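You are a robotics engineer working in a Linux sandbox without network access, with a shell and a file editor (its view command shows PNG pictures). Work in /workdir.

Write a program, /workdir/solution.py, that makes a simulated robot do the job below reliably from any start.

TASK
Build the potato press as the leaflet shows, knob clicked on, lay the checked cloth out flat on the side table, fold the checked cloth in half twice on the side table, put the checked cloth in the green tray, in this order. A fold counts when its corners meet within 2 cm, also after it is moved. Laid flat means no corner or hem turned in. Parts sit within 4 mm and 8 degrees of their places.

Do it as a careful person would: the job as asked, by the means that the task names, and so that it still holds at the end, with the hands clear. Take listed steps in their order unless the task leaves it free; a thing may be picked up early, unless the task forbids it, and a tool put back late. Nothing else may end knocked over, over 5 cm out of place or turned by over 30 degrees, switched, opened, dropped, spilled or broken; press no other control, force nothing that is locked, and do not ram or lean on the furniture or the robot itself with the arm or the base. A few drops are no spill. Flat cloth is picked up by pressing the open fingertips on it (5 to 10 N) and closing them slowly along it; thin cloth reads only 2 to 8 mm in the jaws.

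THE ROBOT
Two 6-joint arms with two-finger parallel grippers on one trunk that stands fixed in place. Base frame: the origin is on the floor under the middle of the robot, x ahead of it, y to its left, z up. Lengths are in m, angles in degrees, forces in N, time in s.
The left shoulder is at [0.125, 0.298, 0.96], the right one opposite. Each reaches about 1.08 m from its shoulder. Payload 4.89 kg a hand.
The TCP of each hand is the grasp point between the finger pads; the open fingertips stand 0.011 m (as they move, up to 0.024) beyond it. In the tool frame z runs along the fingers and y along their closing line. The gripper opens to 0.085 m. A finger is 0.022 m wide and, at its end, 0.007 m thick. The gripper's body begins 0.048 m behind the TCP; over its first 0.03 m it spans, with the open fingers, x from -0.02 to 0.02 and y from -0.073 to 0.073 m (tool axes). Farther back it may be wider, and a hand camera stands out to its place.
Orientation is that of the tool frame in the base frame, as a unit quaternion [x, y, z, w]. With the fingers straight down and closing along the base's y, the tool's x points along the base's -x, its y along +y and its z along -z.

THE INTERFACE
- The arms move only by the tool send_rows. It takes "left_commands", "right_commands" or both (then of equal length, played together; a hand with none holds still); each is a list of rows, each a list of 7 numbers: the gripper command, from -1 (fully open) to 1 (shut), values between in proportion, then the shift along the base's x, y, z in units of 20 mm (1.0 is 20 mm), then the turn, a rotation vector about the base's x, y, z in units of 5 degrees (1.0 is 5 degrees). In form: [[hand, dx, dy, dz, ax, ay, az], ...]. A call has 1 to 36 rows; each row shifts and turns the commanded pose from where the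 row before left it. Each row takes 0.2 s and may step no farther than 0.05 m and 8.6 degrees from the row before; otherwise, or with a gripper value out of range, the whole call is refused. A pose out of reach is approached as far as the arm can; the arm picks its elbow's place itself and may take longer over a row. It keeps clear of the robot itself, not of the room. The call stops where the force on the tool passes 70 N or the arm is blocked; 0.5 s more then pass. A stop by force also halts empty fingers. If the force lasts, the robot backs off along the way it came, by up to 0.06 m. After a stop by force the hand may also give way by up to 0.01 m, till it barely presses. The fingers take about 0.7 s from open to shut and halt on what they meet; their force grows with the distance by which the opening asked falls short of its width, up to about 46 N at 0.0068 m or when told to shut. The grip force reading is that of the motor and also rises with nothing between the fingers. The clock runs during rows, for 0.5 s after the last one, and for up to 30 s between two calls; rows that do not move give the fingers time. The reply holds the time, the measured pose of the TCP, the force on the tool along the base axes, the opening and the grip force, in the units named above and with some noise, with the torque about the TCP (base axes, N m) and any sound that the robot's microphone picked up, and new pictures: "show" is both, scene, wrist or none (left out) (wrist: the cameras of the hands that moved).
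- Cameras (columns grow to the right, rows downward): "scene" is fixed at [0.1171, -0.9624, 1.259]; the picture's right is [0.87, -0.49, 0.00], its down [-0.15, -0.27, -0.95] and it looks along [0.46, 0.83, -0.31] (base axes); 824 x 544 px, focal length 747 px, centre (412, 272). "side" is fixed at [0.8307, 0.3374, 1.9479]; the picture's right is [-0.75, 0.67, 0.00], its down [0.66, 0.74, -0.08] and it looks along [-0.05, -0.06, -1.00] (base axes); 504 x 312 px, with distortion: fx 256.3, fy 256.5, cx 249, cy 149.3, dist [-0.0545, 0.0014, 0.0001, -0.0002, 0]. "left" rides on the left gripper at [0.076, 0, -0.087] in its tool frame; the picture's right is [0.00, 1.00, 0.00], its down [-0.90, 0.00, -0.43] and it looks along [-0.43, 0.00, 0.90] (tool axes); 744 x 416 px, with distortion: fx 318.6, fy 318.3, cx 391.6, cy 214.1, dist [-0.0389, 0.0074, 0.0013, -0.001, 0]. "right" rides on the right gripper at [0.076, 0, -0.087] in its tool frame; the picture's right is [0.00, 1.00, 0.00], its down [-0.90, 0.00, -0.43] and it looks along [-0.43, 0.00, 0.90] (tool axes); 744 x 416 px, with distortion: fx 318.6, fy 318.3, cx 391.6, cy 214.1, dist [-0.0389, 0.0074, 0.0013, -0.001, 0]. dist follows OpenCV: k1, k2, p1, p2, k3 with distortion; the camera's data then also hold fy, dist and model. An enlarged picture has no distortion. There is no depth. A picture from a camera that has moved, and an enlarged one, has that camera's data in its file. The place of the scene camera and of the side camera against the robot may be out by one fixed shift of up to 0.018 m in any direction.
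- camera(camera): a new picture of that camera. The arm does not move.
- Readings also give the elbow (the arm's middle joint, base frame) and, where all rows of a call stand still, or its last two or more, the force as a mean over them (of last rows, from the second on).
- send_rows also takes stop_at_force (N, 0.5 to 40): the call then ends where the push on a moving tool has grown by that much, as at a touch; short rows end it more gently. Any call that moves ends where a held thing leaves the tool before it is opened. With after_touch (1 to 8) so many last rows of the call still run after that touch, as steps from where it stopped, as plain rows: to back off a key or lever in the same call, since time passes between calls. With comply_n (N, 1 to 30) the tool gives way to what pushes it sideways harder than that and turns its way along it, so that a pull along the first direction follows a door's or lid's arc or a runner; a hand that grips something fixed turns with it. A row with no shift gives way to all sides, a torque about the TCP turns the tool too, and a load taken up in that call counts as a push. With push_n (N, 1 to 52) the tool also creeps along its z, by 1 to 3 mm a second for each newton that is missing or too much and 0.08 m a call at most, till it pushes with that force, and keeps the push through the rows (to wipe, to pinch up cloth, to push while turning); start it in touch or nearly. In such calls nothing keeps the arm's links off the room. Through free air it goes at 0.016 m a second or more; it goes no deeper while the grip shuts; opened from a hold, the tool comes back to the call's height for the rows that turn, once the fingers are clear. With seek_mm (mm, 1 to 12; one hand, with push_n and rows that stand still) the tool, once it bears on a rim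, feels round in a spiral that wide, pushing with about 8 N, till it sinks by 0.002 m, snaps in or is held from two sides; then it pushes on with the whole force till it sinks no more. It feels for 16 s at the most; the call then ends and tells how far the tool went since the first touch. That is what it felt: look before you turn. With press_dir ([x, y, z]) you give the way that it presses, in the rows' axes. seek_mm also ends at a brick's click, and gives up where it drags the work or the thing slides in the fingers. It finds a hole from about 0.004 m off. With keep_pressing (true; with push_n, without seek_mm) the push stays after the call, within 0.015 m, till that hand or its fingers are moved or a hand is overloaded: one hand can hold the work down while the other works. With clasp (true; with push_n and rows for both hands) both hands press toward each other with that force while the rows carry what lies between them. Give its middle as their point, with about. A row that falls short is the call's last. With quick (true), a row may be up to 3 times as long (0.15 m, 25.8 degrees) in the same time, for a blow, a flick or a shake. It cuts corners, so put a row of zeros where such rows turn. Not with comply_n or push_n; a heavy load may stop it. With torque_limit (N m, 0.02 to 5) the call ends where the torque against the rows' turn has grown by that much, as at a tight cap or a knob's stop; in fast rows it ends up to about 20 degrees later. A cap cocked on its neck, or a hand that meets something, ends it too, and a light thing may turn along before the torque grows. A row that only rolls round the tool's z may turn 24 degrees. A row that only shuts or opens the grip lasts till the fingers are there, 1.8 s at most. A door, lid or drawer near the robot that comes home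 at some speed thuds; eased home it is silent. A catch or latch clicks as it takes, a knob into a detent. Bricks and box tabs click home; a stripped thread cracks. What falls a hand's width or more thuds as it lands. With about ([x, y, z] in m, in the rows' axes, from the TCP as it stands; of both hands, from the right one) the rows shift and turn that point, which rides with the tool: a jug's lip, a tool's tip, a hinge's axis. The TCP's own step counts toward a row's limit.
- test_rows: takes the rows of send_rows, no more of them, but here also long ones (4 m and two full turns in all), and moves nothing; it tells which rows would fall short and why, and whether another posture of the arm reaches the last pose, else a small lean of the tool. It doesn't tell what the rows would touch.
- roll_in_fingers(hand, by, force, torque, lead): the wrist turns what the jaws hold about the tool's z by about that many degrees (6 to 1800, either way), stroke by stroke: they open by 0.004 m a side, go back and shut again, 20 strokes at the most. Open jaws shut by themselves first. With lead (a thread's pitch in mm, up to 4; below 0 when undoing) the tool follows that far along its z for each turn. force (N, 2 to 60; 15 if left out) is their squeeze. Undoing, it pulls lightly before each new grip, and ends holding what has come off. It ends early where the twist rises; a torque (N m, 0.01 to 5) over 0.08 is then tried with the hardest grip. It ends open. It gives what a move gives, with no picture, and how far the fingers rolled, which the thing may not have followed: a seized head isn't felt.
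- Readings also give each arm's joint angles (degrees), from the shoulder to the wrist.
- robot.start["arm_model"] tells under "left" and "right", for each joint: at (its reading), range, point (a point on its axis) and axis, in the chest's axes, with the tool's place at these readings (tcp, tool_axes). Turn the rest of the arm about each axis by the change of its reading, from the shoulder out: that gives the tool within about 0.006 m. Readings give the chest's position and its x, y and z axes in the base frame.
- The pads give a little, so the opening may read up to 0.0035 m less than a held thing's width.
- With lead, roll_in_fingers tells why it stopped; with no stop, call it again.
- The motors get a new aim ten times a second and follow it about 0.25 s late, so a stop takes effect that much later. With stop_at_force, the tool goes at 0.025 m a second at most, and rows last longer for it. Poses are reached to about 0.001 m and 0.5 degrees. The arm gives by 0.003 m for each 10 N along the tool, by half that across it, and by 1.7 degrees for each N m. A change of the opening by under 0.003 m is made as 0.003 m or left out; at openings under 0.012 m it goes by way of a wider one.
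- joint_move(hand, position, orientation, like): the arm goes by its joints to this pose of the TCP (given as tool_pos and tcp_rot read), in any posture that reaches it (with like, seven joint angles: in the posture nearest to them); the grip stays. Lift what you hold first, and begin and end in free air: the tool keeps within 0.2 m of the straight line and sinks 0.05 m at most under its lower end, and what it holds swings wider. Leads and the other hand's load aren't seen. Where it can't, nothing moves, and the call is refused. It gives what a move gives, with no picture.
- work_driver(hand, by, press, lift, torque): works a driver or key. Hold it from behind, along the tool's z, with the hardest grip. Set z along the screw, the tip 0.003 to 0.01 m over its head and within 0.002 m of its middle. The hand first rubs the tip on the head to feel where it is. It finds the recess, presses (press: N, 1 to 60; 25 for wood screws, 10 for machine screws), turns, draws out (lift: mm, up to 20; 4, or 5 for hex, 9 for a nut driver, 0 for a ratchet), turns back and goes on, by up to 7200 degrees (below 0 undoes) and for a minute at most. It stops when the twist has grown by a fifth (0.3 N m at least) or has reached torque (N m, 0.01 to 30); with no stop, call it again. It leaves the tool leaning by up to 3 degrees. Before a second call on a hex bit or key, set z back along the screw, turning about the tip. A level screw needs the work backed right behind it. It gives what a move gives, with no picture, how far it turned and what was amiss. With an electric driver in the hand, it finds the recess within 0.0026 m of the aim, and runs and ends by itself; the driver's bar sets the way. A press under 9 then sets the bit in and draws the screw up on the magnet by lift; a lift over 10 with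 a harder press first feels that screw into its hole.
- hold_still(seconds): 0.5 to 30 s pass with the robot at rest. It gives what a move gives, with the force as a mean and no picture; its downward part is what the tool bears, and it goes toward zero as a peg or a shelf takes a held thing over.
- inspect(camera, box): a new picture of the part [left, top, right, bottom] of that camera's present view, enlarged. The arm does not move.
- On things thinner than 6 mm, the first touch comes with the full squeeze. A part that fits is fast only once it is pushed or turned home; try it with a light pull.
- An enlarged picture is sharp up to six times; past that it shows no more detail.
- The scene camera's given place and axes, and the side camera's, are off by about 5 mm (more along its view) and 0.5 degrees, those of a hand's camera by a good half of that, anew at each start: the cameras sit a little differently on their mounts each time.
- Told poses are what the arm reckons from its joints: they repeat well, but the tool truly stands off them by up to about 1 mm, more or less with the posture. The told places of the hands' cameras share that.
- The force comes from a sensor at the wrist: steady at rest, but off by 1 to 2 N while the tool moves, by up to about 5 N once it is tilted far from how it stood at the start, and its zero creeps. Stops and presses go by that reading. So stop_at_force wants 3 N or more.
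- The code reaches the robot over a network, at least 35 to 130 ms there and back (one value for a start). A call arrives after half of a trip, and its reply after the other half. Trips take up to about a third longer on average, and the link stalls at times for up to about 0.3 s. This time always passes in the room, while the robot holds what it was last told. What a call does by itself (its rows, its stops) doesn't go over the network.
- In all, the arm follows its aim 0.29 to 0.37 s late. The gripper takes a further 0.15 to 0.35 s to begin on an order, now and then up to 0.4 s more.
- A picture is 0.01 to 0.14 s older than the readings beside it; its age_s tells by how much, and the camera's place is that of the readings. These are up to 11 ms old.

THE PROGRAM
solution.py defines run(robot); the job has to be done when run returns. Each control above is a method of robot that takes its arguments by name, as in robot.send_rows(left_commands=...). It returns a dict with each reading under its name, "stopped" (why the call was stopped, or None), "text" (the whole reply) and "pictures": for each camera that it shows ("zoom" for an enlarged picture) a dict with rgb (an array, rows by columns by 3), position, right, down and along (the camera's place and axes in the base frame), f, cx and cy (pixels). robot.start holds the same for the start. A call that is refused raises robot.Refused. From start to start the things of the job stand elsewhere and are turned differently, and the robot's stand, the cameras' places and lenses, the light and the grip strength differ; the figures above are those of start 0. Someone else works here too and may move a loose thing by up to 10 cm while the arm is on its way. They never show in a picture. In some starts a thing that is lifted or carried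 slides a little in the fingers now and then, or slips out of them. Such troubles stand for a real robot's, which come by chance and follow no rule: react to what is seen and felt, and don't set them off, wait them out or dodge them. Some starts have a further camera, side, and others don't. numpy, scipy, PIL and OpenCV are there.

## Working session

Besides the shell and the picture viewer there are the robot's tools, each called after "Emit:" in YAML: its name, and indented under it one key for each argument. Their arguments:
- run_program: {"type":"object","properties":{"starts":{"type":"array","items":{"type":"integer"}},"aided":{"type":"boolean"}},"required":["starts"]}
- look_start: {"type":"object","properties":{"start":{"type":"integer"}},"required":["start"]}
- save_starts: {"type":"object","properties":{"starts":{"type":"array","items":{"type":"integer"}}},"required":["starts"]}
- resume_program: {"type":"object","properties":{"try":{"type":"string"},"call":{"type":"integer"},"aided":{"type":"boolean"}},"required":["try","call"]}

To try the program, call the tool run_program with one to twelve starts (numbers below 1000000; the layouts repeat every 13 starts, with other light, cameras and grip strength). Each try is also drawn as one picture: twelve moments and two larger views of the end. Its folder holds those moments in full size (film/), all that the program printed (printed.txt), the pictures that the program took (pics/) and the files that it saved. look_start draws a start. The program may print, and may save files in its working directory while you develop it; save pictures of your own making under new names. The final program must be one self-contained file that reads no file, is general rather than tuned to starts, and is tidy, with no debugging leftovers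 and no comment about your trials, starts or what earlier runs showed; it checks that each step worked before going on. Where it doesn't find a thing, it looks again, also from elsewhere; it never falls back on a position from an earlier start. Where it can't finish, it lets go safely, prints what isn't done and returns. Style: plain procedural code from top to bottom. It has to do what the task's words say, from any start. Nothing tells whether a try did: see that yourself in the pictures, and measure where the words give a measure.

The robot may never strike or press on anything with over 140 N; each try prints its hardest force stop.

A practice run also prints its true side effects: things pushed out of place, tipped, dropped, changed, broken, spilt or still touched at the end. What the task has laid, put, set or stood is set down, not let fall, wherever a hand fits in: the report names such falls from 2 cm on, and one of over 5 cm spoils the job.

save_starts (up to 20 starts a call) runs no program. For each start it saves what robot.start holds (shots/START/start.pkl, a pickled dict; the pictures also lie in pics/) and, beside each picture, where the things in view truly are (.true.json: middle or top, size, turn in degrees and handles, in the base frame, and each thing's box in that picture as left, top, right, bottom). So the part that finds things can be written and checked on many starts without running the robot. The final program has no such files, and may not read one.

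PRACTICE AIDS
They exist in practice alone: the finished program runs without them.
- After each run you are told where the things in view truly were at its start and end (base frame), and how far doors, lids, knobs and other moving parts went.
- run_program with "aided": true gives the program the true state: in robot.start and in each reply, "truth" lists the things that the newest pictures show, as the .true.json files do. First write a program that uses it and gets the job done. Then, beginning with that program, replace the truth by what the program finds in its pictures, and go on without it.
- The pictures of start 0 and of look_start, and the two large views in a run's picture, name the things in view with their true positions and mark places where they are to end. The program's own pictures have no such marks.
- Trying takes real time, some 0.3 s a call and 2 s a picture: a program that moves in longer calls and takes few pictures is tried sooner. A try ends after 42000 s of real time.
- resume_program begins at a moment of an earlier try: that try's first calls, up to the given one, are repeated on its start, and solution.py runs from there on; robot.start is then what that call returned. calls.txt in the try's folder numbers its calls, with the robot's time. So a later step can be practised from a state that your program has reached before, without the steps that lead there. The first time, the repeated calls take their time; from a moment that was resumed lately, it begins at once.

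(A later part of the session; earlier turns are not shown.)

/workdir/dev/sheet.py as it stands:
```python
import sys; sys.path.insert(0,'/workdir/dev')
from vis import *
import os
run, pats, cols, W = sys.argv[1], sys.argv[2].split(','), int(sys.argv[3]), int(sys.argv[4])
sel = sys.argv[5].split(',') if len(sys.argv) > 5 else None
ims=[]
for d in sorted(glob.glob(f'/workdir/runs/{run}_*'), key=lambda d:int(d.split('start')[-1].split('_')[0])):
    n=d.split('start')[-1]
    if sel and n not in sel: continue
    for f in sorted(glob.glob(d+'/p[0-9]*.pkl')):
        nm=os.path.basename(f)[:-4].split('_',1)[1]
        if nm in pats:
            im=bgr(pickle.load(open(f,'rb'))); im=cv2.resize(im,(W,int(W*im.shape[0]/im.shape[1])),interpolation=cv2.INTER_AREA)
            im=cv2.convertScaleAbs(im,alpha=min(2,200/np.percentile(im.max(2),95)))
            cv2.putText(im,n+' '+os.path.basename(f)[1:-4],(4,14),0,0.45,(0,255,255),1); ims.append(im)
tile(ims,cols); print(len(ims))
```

```bash
cd /workdir; grep -v "^  pic" runs/013_start52/log.txt | cut -c1-170 | sed -n '1,135p'
```

```text
  2.4 #2 park/begin/experiment 8 r [550,-300,990] F[0,0,0] w85.2  
  4.1 #3 search/find_parts/calibrate 5 l [730,499,1130] F[0,0,0] w85.2  
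OK spot ['lid'] ([0.7426, 0.4553], 0.98)
  7.2 #5 look_over/calibrate/build_press 11 l [756,530,908] F[0,0,0] w85.2  
OK outline ['lid'] ([0.7446, 0.4515], 0.77)
  8.8 #7 look_over/calibrate/build_press 3 l [743,443,868] F[0,0,0] w85.2  
OK outline ['lid'] ([0.7448, 0.4509], 1.0)
  13.6 #9 look_over/calibrate/build_press 20 l [743,459,868] F[0,-1,0] w85.2  
OK outline ['lid'] ([0.748, 0.4574], 1.0)
  15.0 #11 look_over/calibrate/build_press 3 l [762,382,908] F[0,0,-1] w85.2  
OK outline ['lid'] ([0.7486, 0.4567], 0.87)
OK mount_error [] ([-0.0013, 0.0027, -0.0007, -0.0018, -0.0012, -0.003], 0.00011)
  18.0 #13 search/find_parts/build_press 11 l [730,501,1129] F[0,0,-1] w85.2  
OK spot ['beaker'] ([0.8751, 0.4391], 0.83)
  19.1 #15 search/find_parts/build_press 1 l [730,499,1130] F[-1,0,0] w85.2  
OK spot ['sieve'] ([0.8833, 0.666], 0.75)
OK spot ['plunger'] ([0.7413, 0.64], 0.92)
OK spot ['lid'] ([0.7453, 0.454], 0.98)
OK spot ['knob'] ([0.6733, 0.364], 0.98)
  22.1 #17 look_over/take/build_press 8 l [908,640,918] F[0,0,0] w85.2  
OK outline ['sieve'] ([0.8836, 0.6657], 0.99)
  23.9 #19 take/build_press/experiment 5 l [884,666,824] F[0,0,0] w85.2  
OK outline ['sieve'] ([0.8838, 0.6657], 1.0)
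  26.3 #21 take/build_press/experiment 5 l [884,666,782] F[-1,0,0] w85.2  
  28.3 #22 set_fingers/take/build_press 1 l [884,666,782] F[0,0,2] w80.9  
OK take ['sieve'] 0.042
  29.6 #23 put_on/build_press/experiment 3 l [883,665,896] F[0,-1,-2] w80.9  
  31.9 #24 aim_at_press/put_on/build_press 8 l [886,379,896] F[0,0,-2] w80.9  
OK outline ['beaker'] ([0.8718, 0.4355], 0.77)
OK aim_at_press ['sieve'] [0.8718, 0.4355]
  33.3 #26 put_on/build_press/experiment 3 l [872,436,869] F[0,0,-2] w80.9  
  36.8 #27 put_on/build_press/experiment 14 l [873,436,812] F[0,0,0] w80.9 STOP stopped in row 14 (left hand): the force on the tool changed by as much as was asked; the 
OK put_on ['sieve'] 
  37.9 #28 set_fingers/let_go/build_press 1 l [873,436,812] F[0,0,0] w85.2  
  39.0 #29 let_go/build_press/experiment 2 l [872,436,851] F[0,0,0] w85.2  
  40.0 #30 raise_hands/sits_in_press/build_press 2 l [872,436,906] F[0,0,0] w85.2  
  41.1 #31 look_over/sits_in_press/build_press 2 l [881,380,919] F[-1,0,0] w85.2  
OK outline ['sieve'] ([0.8732, 0.4358], 1.0)
OK sits_in_press ['sieve'] 1.0
  44.0 #33 search/find_parts/build_press 10 l [730,501,1130] F[0,0,0] w85.2  
OK spot ['plunger'] ([0.7413, 0.6415], 0.91)
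OK spot ['lid'] ([0.7453, 0.4535], 0.98)
OK spot ['knob'] ([0.6733, 0.3655], 0.98)
  46.2 #35 look_over/take/build_press 6 l [767,616,946] F[0,0,0] w40.1  
OK outline ['plunger'] ([0.7416, 0.6393], 0.82)
  47.8 #37 take/build_press/experiment 4 l [742,639,851] F[0,0,0] w40.1  
OK outline ['plunger'] ([0.7422, 0.6383], 0.86)
  50.6 #39 take/build_press/experiment 6 l [742,639,800] F[0,0,0] w40.1  
  51.9 #40 set_fingers/take/build_press 1 l [742,639,800] F[0,0,0] w17.5  
OK take ['plunger'] 0.0596
  53.4 #41 put_on/build_press/experiment 4 l [742,639,940] F[0,0,-2] w17.5  
  56.5 #42 aim_at_press/put_on/build_press 8 l [882,378,940] F[0,-1,-1] w17.5  
OK outline ['sieve'] ([0.8731, 0.4358], 0.84)
OK aim_at_press ['plunger'] [0.8731, 0.4358]
  58.7 #44 put_on/build_press/experiment 3 l [873,435,912] F[0,0,-1] w17.5  
  63.0 #45 put_on/build_press/experiment 18 l [874,436,833] F[0,0,0] w17.5 STOP stopped in row 18 (left hand): the force on the tool changed by as much as was asked; the 
OK put_on ['plunger'] 
  64.5 #46 set_fingers/let_go/build_press 1 l [874,436,833] F[0,0,0] w33.6  
  65.5 #47 let_go/build_press/experiment 2 l [873,437,873] F[0,0,-1] w33.6  
  66.4 #48 raise_hands/sits_in_press/build_press 1 l [873,437,905] F[0,0,0] w33.6  
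  67.5 #49 look_over/sits_in_press/build_press 2 l [882,380,949] F[0,0,-1] w85.2  
OK outline ['pin'] ([0.8747, 0.4372], 0.81)
OK sits_in_press ['plunger'] 1.0
  70.5 #51 search/find_parts/build_press 10 l [730,500,1131] F[0,0,-1] w85.2  
OK spot ['lid'] ([0.7453, 0.4527], 0.98)
OK spot ['knob'] ([0.6733, 0.3647], 0.98)
  72.7 #53 look_over/take/build_press 6 l [782,453,905] F[0,0,0] w49.9  
OK outline ['lid'] ([0.7469, 0.454], 1.0)
  74.9 #55 take/build_press/experiment 7 l [747,454,774] F[0,0,0] w49.9  
OK outline ['lid'] ([0.7468, 0.4541], 0.84)
  76.6 #57 take/build_press/experiment 3 l [747,454,752] F[0,0,0] w49.9  
  78.7 #58 set_fingers/take/build_press 1 l [747,454,752] F[0,0,0] w35.3  
OK take ['lid'] 0.0118
  80.3 #59 put_on/build_press/experiment 5 l [747,454,922] F[0,0,-1] w35.3  
  83.3 #60 aim_at_press/put_on/build_press 11 l [883,377,923] F[0,0,-1] w35.3  
OK outline ['filled sieve'] ([0.8734, 0.4363], 0.76)
OK outline ['pin'] ([0.8738, 0.4378], 1.0)
OK aim_at_press ['lid'] [0.8738, 0.4378]
  84.9 #62 put_on/build_press/experiment 4 l [874,438,895] F[-1,0,0] w35.3  
  88.0 #63 put_on/build_press/experiment 12 l [875,437,846] F[0,0,1] w35.3 STOP stopped in row 12 (left hand): the force on the tool changed by as much as was asked; the 
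OK put_on ['lid'] 
  89.2 #64 set_fingers/let_go/build_press 1 l [875,437,846] F[0,0,0] w51.1  
  90.3 #65 let_go/build_press/experiment 2 l [874,438,885] F[0,0,-1] w51.1  
  91.2 #66 raise_hands/sits_in_press/build_press 1 l [874,437,905] F[0,0,-1] w51.1  
  93.1 #67 look_over/sits_in_press/build_press 2 l [883,383,936] F[0,0,0] w85.2  
OK outline ['lid'] ([0.8747, 0.4375], 1.0)
OK sits_in_press ['lid'] 1.0
  96.7 #69 search/find_parts/build_press 10 l [730,498,1129] F[0,0,-1] w85.2  
OK spot ['knob'] ([0.6731, 0.3647], 0.98)
  99.8 #71 look_over/take/build_press 7 l [698,340,905] F[0,0,0] w58.1  
OK outline ['knob'] ([0.6718, 0.3625], 1.0)
  102.0 #73 take/build_press/experiment 7 l [672,363,782] F[0,0,0] w58.1  
OK outline ['knob'] ([0.6718, 0.3622], 0.8)
  104.2 #75 take/build_press/experiment 4 l [672,363,748] F[0,0,0] w58.1  
  106.0 #76 set_fingers/take/build_press 1 l [672,363,748] F[0,0,0] w39.6  
OK take ['knob'] 0.008
  107.7 #77 put_on/build_press/experiment 5 l [672,363,920] F[0,0,-1] w39.6  
  109.8 #78 aim_at_press/put_on/build_press 6 l [884,376,919] F[0,0,-1] w39.6  
OK outline ['lid'] ([0.875, 0.4374], 0.83)
OK outline ['pin'] ([0.8745, 0.4374], 1.0)
OK aim_at_press ['knob'] [0.8745, 0.4374]
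  111.3 #80 put_on/build_press/experiment 4 l [875,438,891] F[0,0,0] w39.6  
  113.4 #81 put_on/build_press/experiment 7 l [875,438,868] F[-1,0,1] w39.6 STOP stopped in row 7 (left hand): the force on the tool changed by as much as was asked; the 
  116.0 #82 set_fingers/press_down/click 10 l [875,437,866] F[-4,-2,34] w39.6  ODD ['heard: snap']
OK click [] 1.0
OK put_on ['knob'] 
  118.4 #83 set_fingers/let_go/build_press 1 l [875,437,866] F[0,0,0] w55.9  
  119.5 #84 let_go/build_press/experiment 2 l [875,438,887] F[0,0,0] w55.7  
  120.4 #85 set_fingers/let_go/put_back 1 l [875,438,887] F[0,0,0] w55.7  
  121.4 #86 let_go/put_back/build_press 2 l [875,438,927] F[0,0,-1] w55.7  
OK put_back ['knob'] 
  124.3 #87 search/find_parts/build_press 11 l [729,500,1129] F[0,0,0] w85.2  
OK spot ['knob'] ([0.9517, 0.4032], 0.37)
  127.1 #89 look_over/take/build_press 9 l [970,372,905] F[0,0,-1] w58.3  
OK outline ['knob'] ([0.9645, 0.4073], 0.12)
FAIL take ['knob'] the knob is not where it was
  128.7 #91 set_fingers/let_go/put_back 1 l [970,371,906] F[-1,0,0] w55.2  
  129.8 #92 let_go/put_back/build_press 2 l [970,372,945] F[0,0,-2] w55.2  
OK put_back ['knob'] 
  133.1 #93 search/find_parts/build_press 9 l [731,499,1129] F[0,0,0] w85.2  
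OK spot ['knob'] ([0.9517, 0.4033], 0.35)
  136.6 #95 look_over/take/build_press 9 l [969,373,907] F[0,0,-1] w58.3  
OK outline ['knob'] ([0.9538, 0.4049], 0.0)
FAIL take ['knob'] the knob is not where it was
  139.1 #97 set_fingers/let_go/put_back 1 l [969,373,906] F[0,0,-1] w55.2  
  140.1 #98 let_go/put_back/build_press 2 l [969,373,946] F[0,0,-1] w55.2  
OK put_back ['knob'] 
  142.7 #99 search/find_parts/build_press 9 l [730,501,1130] F[0,0,0] w85.2  
OK spot ['knob'] ([0.9509, 0.4031], 0.37)
  146.3 #101 look_over/take/build_press 9 l [986,412,905] F[0,0,-1] w58.3  
OK outline ['knob'] ([0.9588, 0.4033], 0.14)
FAIL take ['knob'] the knob is not where it was
  148.7 #103 set_fingers/let_go/put_back 1 l [986,412,905] F[0,0,-1] w55.2  
  149.8 #104 let_go/put_back/build_press 2 l [984,412,944] F[0,0,-1] w55.2  
OK put_back ['knob'] 
```

```bash
cd /workdir; for n in 53 60 61 63; do echo == $n; grep -h "FAIL\|STOP\|ODD" runs/013_start$n/log.txt | grep -v "asked" | cut -c1-200 | head -8; done; python dev/sheet.py 013 sitsinpress-buildpressZ 4 400 52,57,61
```

```text
== 53
FAIL take ['sieve'] the sieve has moved
  134.5 #91 set_fingers/press_down/click 10 l [866,507,866] F[-1,-1,34] w39.5  ODD ['heard: snap']
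FAIL take ['knob'] the knob is not where it was
FAIL take ['knob'] the knob is not where it was
FAIL take ['knob'] the knob is not where it was
FAIL take ['knob'] the knob is not where it was
FAIL take ['knob'] the knob is not where it was
FAIL build_press [] the knob is not where it was
== 60
  115.7 #82 set_fingers/press_down/click 10 l [902,449,866] F[-3,-1,34] w39.6  ODD ['heard: snap']
FAIL take ['knob'] the knob is not where it was
FAIL take ['knob'] the knob is not where it was
FAIL take ['knob'] the knob is not where it was
FAIL take ['knob'] the knob is not where it was
FAIL take ['knob'] the knob is not where it was
FAIL build_press [] the knob is not where it was
== 61
  115.6 #82 set_fingers/press_down/click 10 l [881,493,866] F[-4,-4,35] w39.6  ODD ['heard: snap']
FAIL take ['knob'] the knob is not where it was
FAIL take ['knob'] the knob is not where it was
FAIL take ['knob'] the knob is not where it was
FAIL take ['knob'] the knob is not where it was
FAIL take ['knob'] the knob is not where it was
FAIL build_press [] the knob is not where it was
== 63
FAIL aim_at_press ['lid'] the press is not where it was
FAIL put_on ['lid'] the press is not where it was
  150.4 #102 set_fingers/press_down/click 10 l [680,306,869] F[-8,1,35] w39.3  ODD ['heard: snap']
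FAIL take ['knob'] the knob is not where it was
FAIL take ['knob'] the knob is not where it was
FAIL take ['knob'] the knob is not where it was
FAIL take ['knob'] the knob is not where it was
FAIL take ['knob'] the knob is not where it was
9
```

View /workdir/m.png

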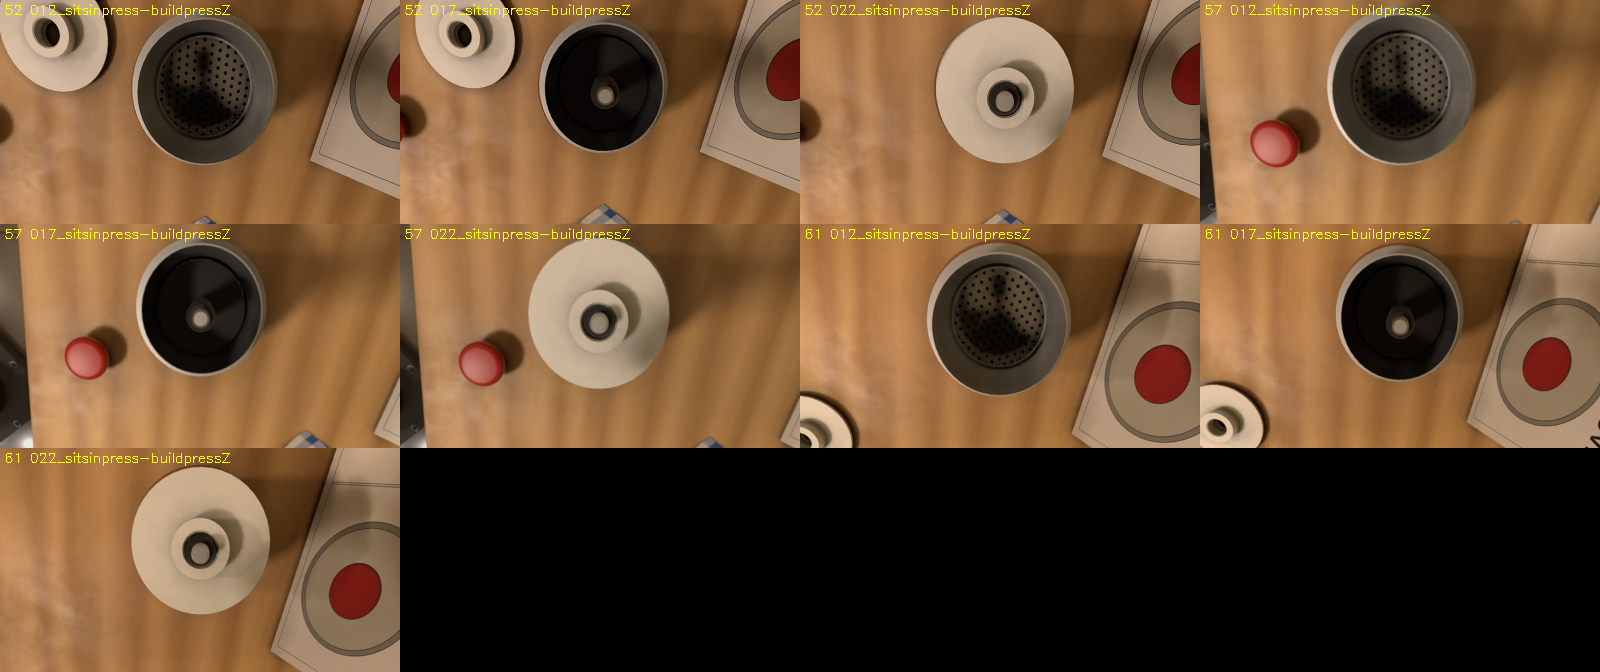

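```bash
cd /workdir; ls runs/013_start52 | grep -v pkl; sed -n '80,87p' runs/013_start52/calls.txt | cut -c1-300; grep -n -B14 -A12 "FAIL aim" runs/013_start63/log.txt | cut -c1-150; grep -h -B4 -A14 "FAIL take ..sieve" runs/013_start53/log.txt | cut -c1-150; for n in $(seq 52 63); do grep -h -A2 "press_down/click" runs/013_start$n/log.txt | head -1 | cut -c1-100;  grep -h -A5 "press_down/click" runs/013_start$n/log.txt | grep "^  .*let_go/build" | cut -c1-100; done
```

```text
calls.txt
film
film.png
log.txt
pics
printed.txt
solution.py
80 111.3 s send_rows
81 113.4 s send_rows
82 116.0 s send_rows
83 118.4 s send_rows
84 119.5 s send_rows
85 120.4 s send_rows
86 121.4 s send_rows
87 124.3 s send_rows
87-OK outline ['lid'] ([0.7453, 0.5056], 1.0)
88-  80.0 #55 take/build_press/experiment 7 l [745,505,774] F[-1,0,0] w50.5  
89-  pic 20 take-buildpress call 56
90-OK outline ['lid'] ([0.7454, 0.5058], 0.88)
91-  81.8 #57 take/build_press/experiment 3 l [745,505,752] F[0,0,0] w50.5  
92-  83.9 #58 set_fingers/take/build_press 1 l [745,505,752] F[0,0,1] w34.5  
93-OK take ['lid'] 0.0121
94-  85.7 #59 put_on/build_press/experiment 5 l [746,506,923] F[0,0,-1] w34.5  
95-  87.8 #60 aim_at_press/put_on/build_press 7 l [688,245,923] F[0,0,-1] w34.5  
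96-  pic 21 aimatpress-putonZ call 61
97-OK outline ['filled sieve'] ([0.6776, 0.3051], 0.54)
98-  89.3 #62 aim_at_press/put_on/build_press 3 l [699,186,983] F[0,0,-1] w34.5  
99-  pic 22 aimatpress-puton call 63
100-OK spot ['filled sieve'] ([0.5237, 0.1551], 0.07)
101:FAIL aim_at_press ['lid'] the press is not where it was
102-FAIL put_on ['lid'] the press is not where it was
103-  94.0 #64 put_back/build_press/experiment 19 l [745,505,776] F[0,0,0] w34.5  
104-  96.1 #65 put_back/build_press/experiment 6 l [746,506,752] F[0,0,0] w34.5 STOP stopped in row 6 (left hand): the force on the tool changed by as
105-  97.4 #66 set_fingers/let_go/put_back 1 l [745,505,752] F[0,0,0] w51.2  
106-  98.6 #67 let_go/put_back/build_press 2 l [746,506,792] F[0,0,0] w51.2  
107-OK put_back ['lid'] 
108-  100.0 #68 raise_hands/search/find_parts 3 l [745,505,906] F[0,0,-1] w51.2  
109-  102.7 #69 search/find_parts/build_press 10 l [730,500,1129] F[0,0,0] w85.3  
110-  pic 23 findparts-buildpress call 70
111-OK spot ['filled sieve'] ([0.6714, 0.3137], 0.36)
112-  103.9 #71 search/find_parts/build_press 1 l [730,500,1130] F[-1,0,0] w85.3  
113-  pic 24 findparts-buildpress call 72
OK outline ['sieve'] ([0.8837, 0.6829], 1.0)
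  26.2 #19 take/build_press/experiment 5 l [884,684,822] F[0,0,1] w85.1  
  pic 10 take-buildpress call 20
OK outline ['sieve'] ([0.8881, 0.6852], 0.46)
FAIL take ['sieve'] the sieve has moved
  27.3 #21 set_fingers/let_go/put_back 1 l [884,684,822] F[0,0,0] w85.1  
  28.5 #22 let_go/put_back/build_press 2 l [884,683,862] F[0,0,0] w85.1  
OK put_back ['sieve'] 
  29.7 #23 raise_hands/search/find_parts 2 l [884,683,905] F[0,0,0] w85.1  
  32.3 #24 search/find_parts/build_press 9 l [730,500,1129] F[0,0,0] w85.1  
  pic 11 findparts-buildpress call 25
OK spot ['sieve'] ([0.8548, 0.7454], 0.63)
OK spot ['plunger'] ([0.7608, 0.6614], 0.86)
OK spot ['lid'] ([0.7348, 0.5154], 0.98)
OK spot ['knob'] ([0.8448, 0.3874], 0.88)
  36.2 #26 look_over/take/build_press 12 l [855,708,920] F[0,0,1] w85.1  
  pic 12 take-buildpressZ call 27
OK outline ['sieve'] ([0.8604, 0.7521], 0.96)
  38.2 #28 take/build_press/experiment 5 l [860,753,822] F[0,0,0] w85.1  
  116.0 #82 set_fingers/press_down/click 10 l [875,437,866] F[-4,-2,34] w39.6  ODD ['heard: snap']
  118.4 #83 set_fingers/let_go/build_press 1 l [875,437,866] F[0,0,0] w55.9  
  119.5 #84 let_go/build_press/experiment 2 l [875,438,887] F[0,0,0] w55.7  
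  134.5 #91 set_fingers/press_down/click 10 l [866,507,866] F[-1,-1,34] w39.5  ODD ['heard: snap']
  136.8 #92 set_fingers/let_go/build_press 1 l [866,508,867] F[0,0,1] w56.0  
  138.0 #93 let_go/build_press/experiment 2 l [865,507,887] F[0,0,0] w55.7  
  116.5 #82 set_fingers/press_down/click 10 l [782,367,866] F[-4,-1,35] w39.7  ODD ['heard: snap']
  118.8 #83 set_fingers/let_go/build_press 1 l [782,367,867] F[0,0,-1] w56.1  
  120.0 #84 let_go/build_press/experiment 2 l [781,367,889] F[0,0,-1] w56.1  
  122.3 #82 set_fingers/press_down/click 10 l [818,530,866] F[-3,-3,34] w39.6  ODD ['heard: snap']
  124.7 #83 set_fingers/let_go/build_press 1 l [817,530,866] F[0,0,0] w55.6  
  125.8 #84 let_go/build_press/experiment 2 l [816,531,886] F[0,0,-1] w55.6  
  115.9 #82 set_fingers/press_down/click 10 l [766,411,866] F[-7,0,36] w39.7  ODD ['heard: snap']
  118.0 #83 set_fingers/let_go/build_press 1 l [767,411,866] F[0,0,0] w56.0  
  119.1 #84 let_go/build_press/experiment 2 l [765,411,889] F[0,0,0] w55.7  
  116.6 #82 set_fingers/press_down/click 10 l [763,415,866] F[-2,0,34] w39.2  ODD ['heard: snap']
  118.8 #83 set_fingers/let_go/build_press 1 l [763,415,866] F[0,0,0] w55.4  
  119.9 #84 let_go/build_press/experiment 2 l [762,414,889] F[1,0,0] w55.4  
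  113.6 #82 set_fingers/press_down/click 10 l [798,457,866] F[-4,-2,35] w39.6  ODD ['heard: snap']
  115.8 #83 set_fingers/let_go/build_press 1 l [799,458,866] F[0,0,0] w55.6  
  117.0 #84 let_go/build_press/experiment 2 l [797,457,889] F[0,0,0] w55.6  
  123.9 #82 set_fingers/press_down/click 10 l [868,445,866] F[-6,0,34] w39.8  ODD ['heard: snap']
  126.4 #83 set_fingers/let_go/build_press 1 l [869,445,866] F[0,0,0] w55.8  
  127.5 #84 let_go/build_press/experiment 2 l [868,445,887] F[0,0,0] w55.8  
  115.7 #82 set_fingers/press_down/click 10 l [902,449,866] F[-3,-1,34] w39.6  ODD ['heard: snap']
  118.0 #83 set_fingers/let_go/build_press 1 l [903,449,866] F[0,0,0] w55.6  
  119.2 #84 let_go/build_press/experiment 2 l [902,449,885] F[0,0,0] w55.6  
  115.6 #82 set_fingers/press_down/click 10 l [881,493,866] F[-4,-4,35] w39.6  ODD ['heard: snap']
  117.9 #83 set_fingers/let_go/build_press 1 l [881,494,866] F[0,-1,1] w55.6  
  119.0 #84 let_go/build_press/experiment 2 l [880,493,886] F[0,0,0] w55.6  
  116.5 #82 set_fingers/press_down/click 10 l [887,442,866] F[-6,2,36] w39.5  ODD ['heard: snap']
  118.7 #83 set_fingers/let_go/build_press 1 l [888,442,867] F[0,0,0] w55.6  
  119.8 #84 let_go/build_press/experiment 2 l [886,442,886] F[0,0,0] w55.6  
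  150.4 #102 set_fingers/press_down/click 10 l [680,306,869] F[-8,1,35] w39.3  ODD ['heard: snap']
  152.8 #103 set_fingers/let_go/build_press 1 l [681,307,869] F[0,0,1] w55.5  
  154.1 #104 let_go/build_press/experiment 2 l [680,306,894] F[-1,0,0] w55.5  
```

```bash
cd /workdir && ls -la src dev && wc -l src/*.py
```

```text
dev:
total 184
drwxr-xr-x 2 agent agent  4096 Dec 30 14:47 .
drwxr-xr-x 8 agent agent  4096 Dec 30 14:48 ..
-rw-r--r-- 1 agent agent  7697 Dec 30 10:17 base.py
-rwxr-xr-x 1 agent agent   282 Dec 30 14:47 build.sh
-rw-r--r-- 1 agent agent  1092 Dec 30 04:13 e1.py
-rw-r--r-- 1 agent agent 11592 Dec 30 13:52 e10.py
-rw-r--r-- 1 agent agent   473 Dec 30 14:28 e11.py
-rw-r--r-- 1 agent agent  1090 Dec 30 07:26 e2.py
-rw-r--r-- 1 agent agent  1726 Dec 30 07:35 e3.py
-rw-r--r-- 1 agent agent  5848 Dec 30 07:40 e4.py
-rw-r--r-- 1 agent agent  3088 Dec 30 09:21 e5.py
-rw-r--r-- 1 agent agent  6017 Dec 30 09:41 e6.py
-rw-r--r-- 1 agent agent  8637 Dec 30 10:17 e7.py
-rw-r--r-- 1 agent agent  5866 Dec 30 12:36 e8.py
-rw-r--r-- 1 agent agent  9205 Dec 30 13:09 e9.py
-rw-r--r-- 1 agent agent   284 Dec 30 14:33 lib.py
-rw-r--r-- 1 agent agent  2732 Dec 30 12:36 mock.py
-rw-r--r-- 1 agent agent  4226 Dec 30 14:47 mock2.py
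-rw-r--r-- 1 agent agent   977 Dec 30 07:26 mont.py
-rw-r--r-- 1 agent agent   881 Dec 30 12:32 sheet.py
-rw-r--r-- 1 agent agent  1096 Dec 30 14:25 sum.py
-rw-r--r-- 1 agent agent  1156 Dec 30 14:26 t1.py
-rw-r--r-- 1 agent agent  1798 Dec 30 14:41 t10.py
-rw-r--r-- 1 agent agent   716 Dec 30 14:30 t2.py
-rw-r--r-- 1 agent agent  1221 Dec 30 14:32 t3.py
-rw-r--r-- 1 agent agent  1612 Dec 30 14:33 t4.py
-rw-r--r-- 1 agent agent   476 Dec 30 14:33 t5.py
-rw-r--r-- 1 agent agent   285 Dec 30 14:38 t6.py
-rw-r--r-- 1 agent agent   781 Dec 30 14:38 t7.py
-rw-r--r-- 1 agent agent   385 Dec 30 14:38 t8.py
-rw-r--r-- 1 agent agent   956 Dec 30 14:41 t9.py
-rw-r--r-- 1 agent agent  1744 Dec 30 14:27 vis.py
-rw-r--r-- 1 agent agent  4984 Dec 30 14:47 wrap.py
-rw-r--r-- 1 agent agent   707 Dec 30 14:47 x_press.py

src:
total 68
drwxr-xr-x 2 agent agent  4096 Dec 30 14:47 .
drwxr-xr-x 8 agent agent  4096 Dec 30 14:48 ..
-rw-r--r-- 1 agent agent  3412 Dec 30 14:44 10_head.py
-rw-r--r-- 1 agent agent  6967 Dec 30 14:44 20_vision.py
-rw-r--r-- 1 agent agent  4273 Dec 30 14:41 25_flat_vision.py
-rw-r--r-- 1 agent agent  7147 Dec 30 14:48 30_arms.py
-rw-r--r-- 1 agent agent  9118 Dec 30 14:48 40_press.py
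-rw-r--r-- 1 agent agent 12718 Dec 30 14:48 50_cloth.py
-rw-r--r-- 1 agent agent   788 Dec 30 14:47 60_run.py
   76 src/10_head.py
  131 src/20_vision.py
   89 src/25_flat_vision.py
  163 src/30_arms.py
  203 src/40_press.py
  259 src/50_cloth.py
   22 src/60_run.py
  943 total
```

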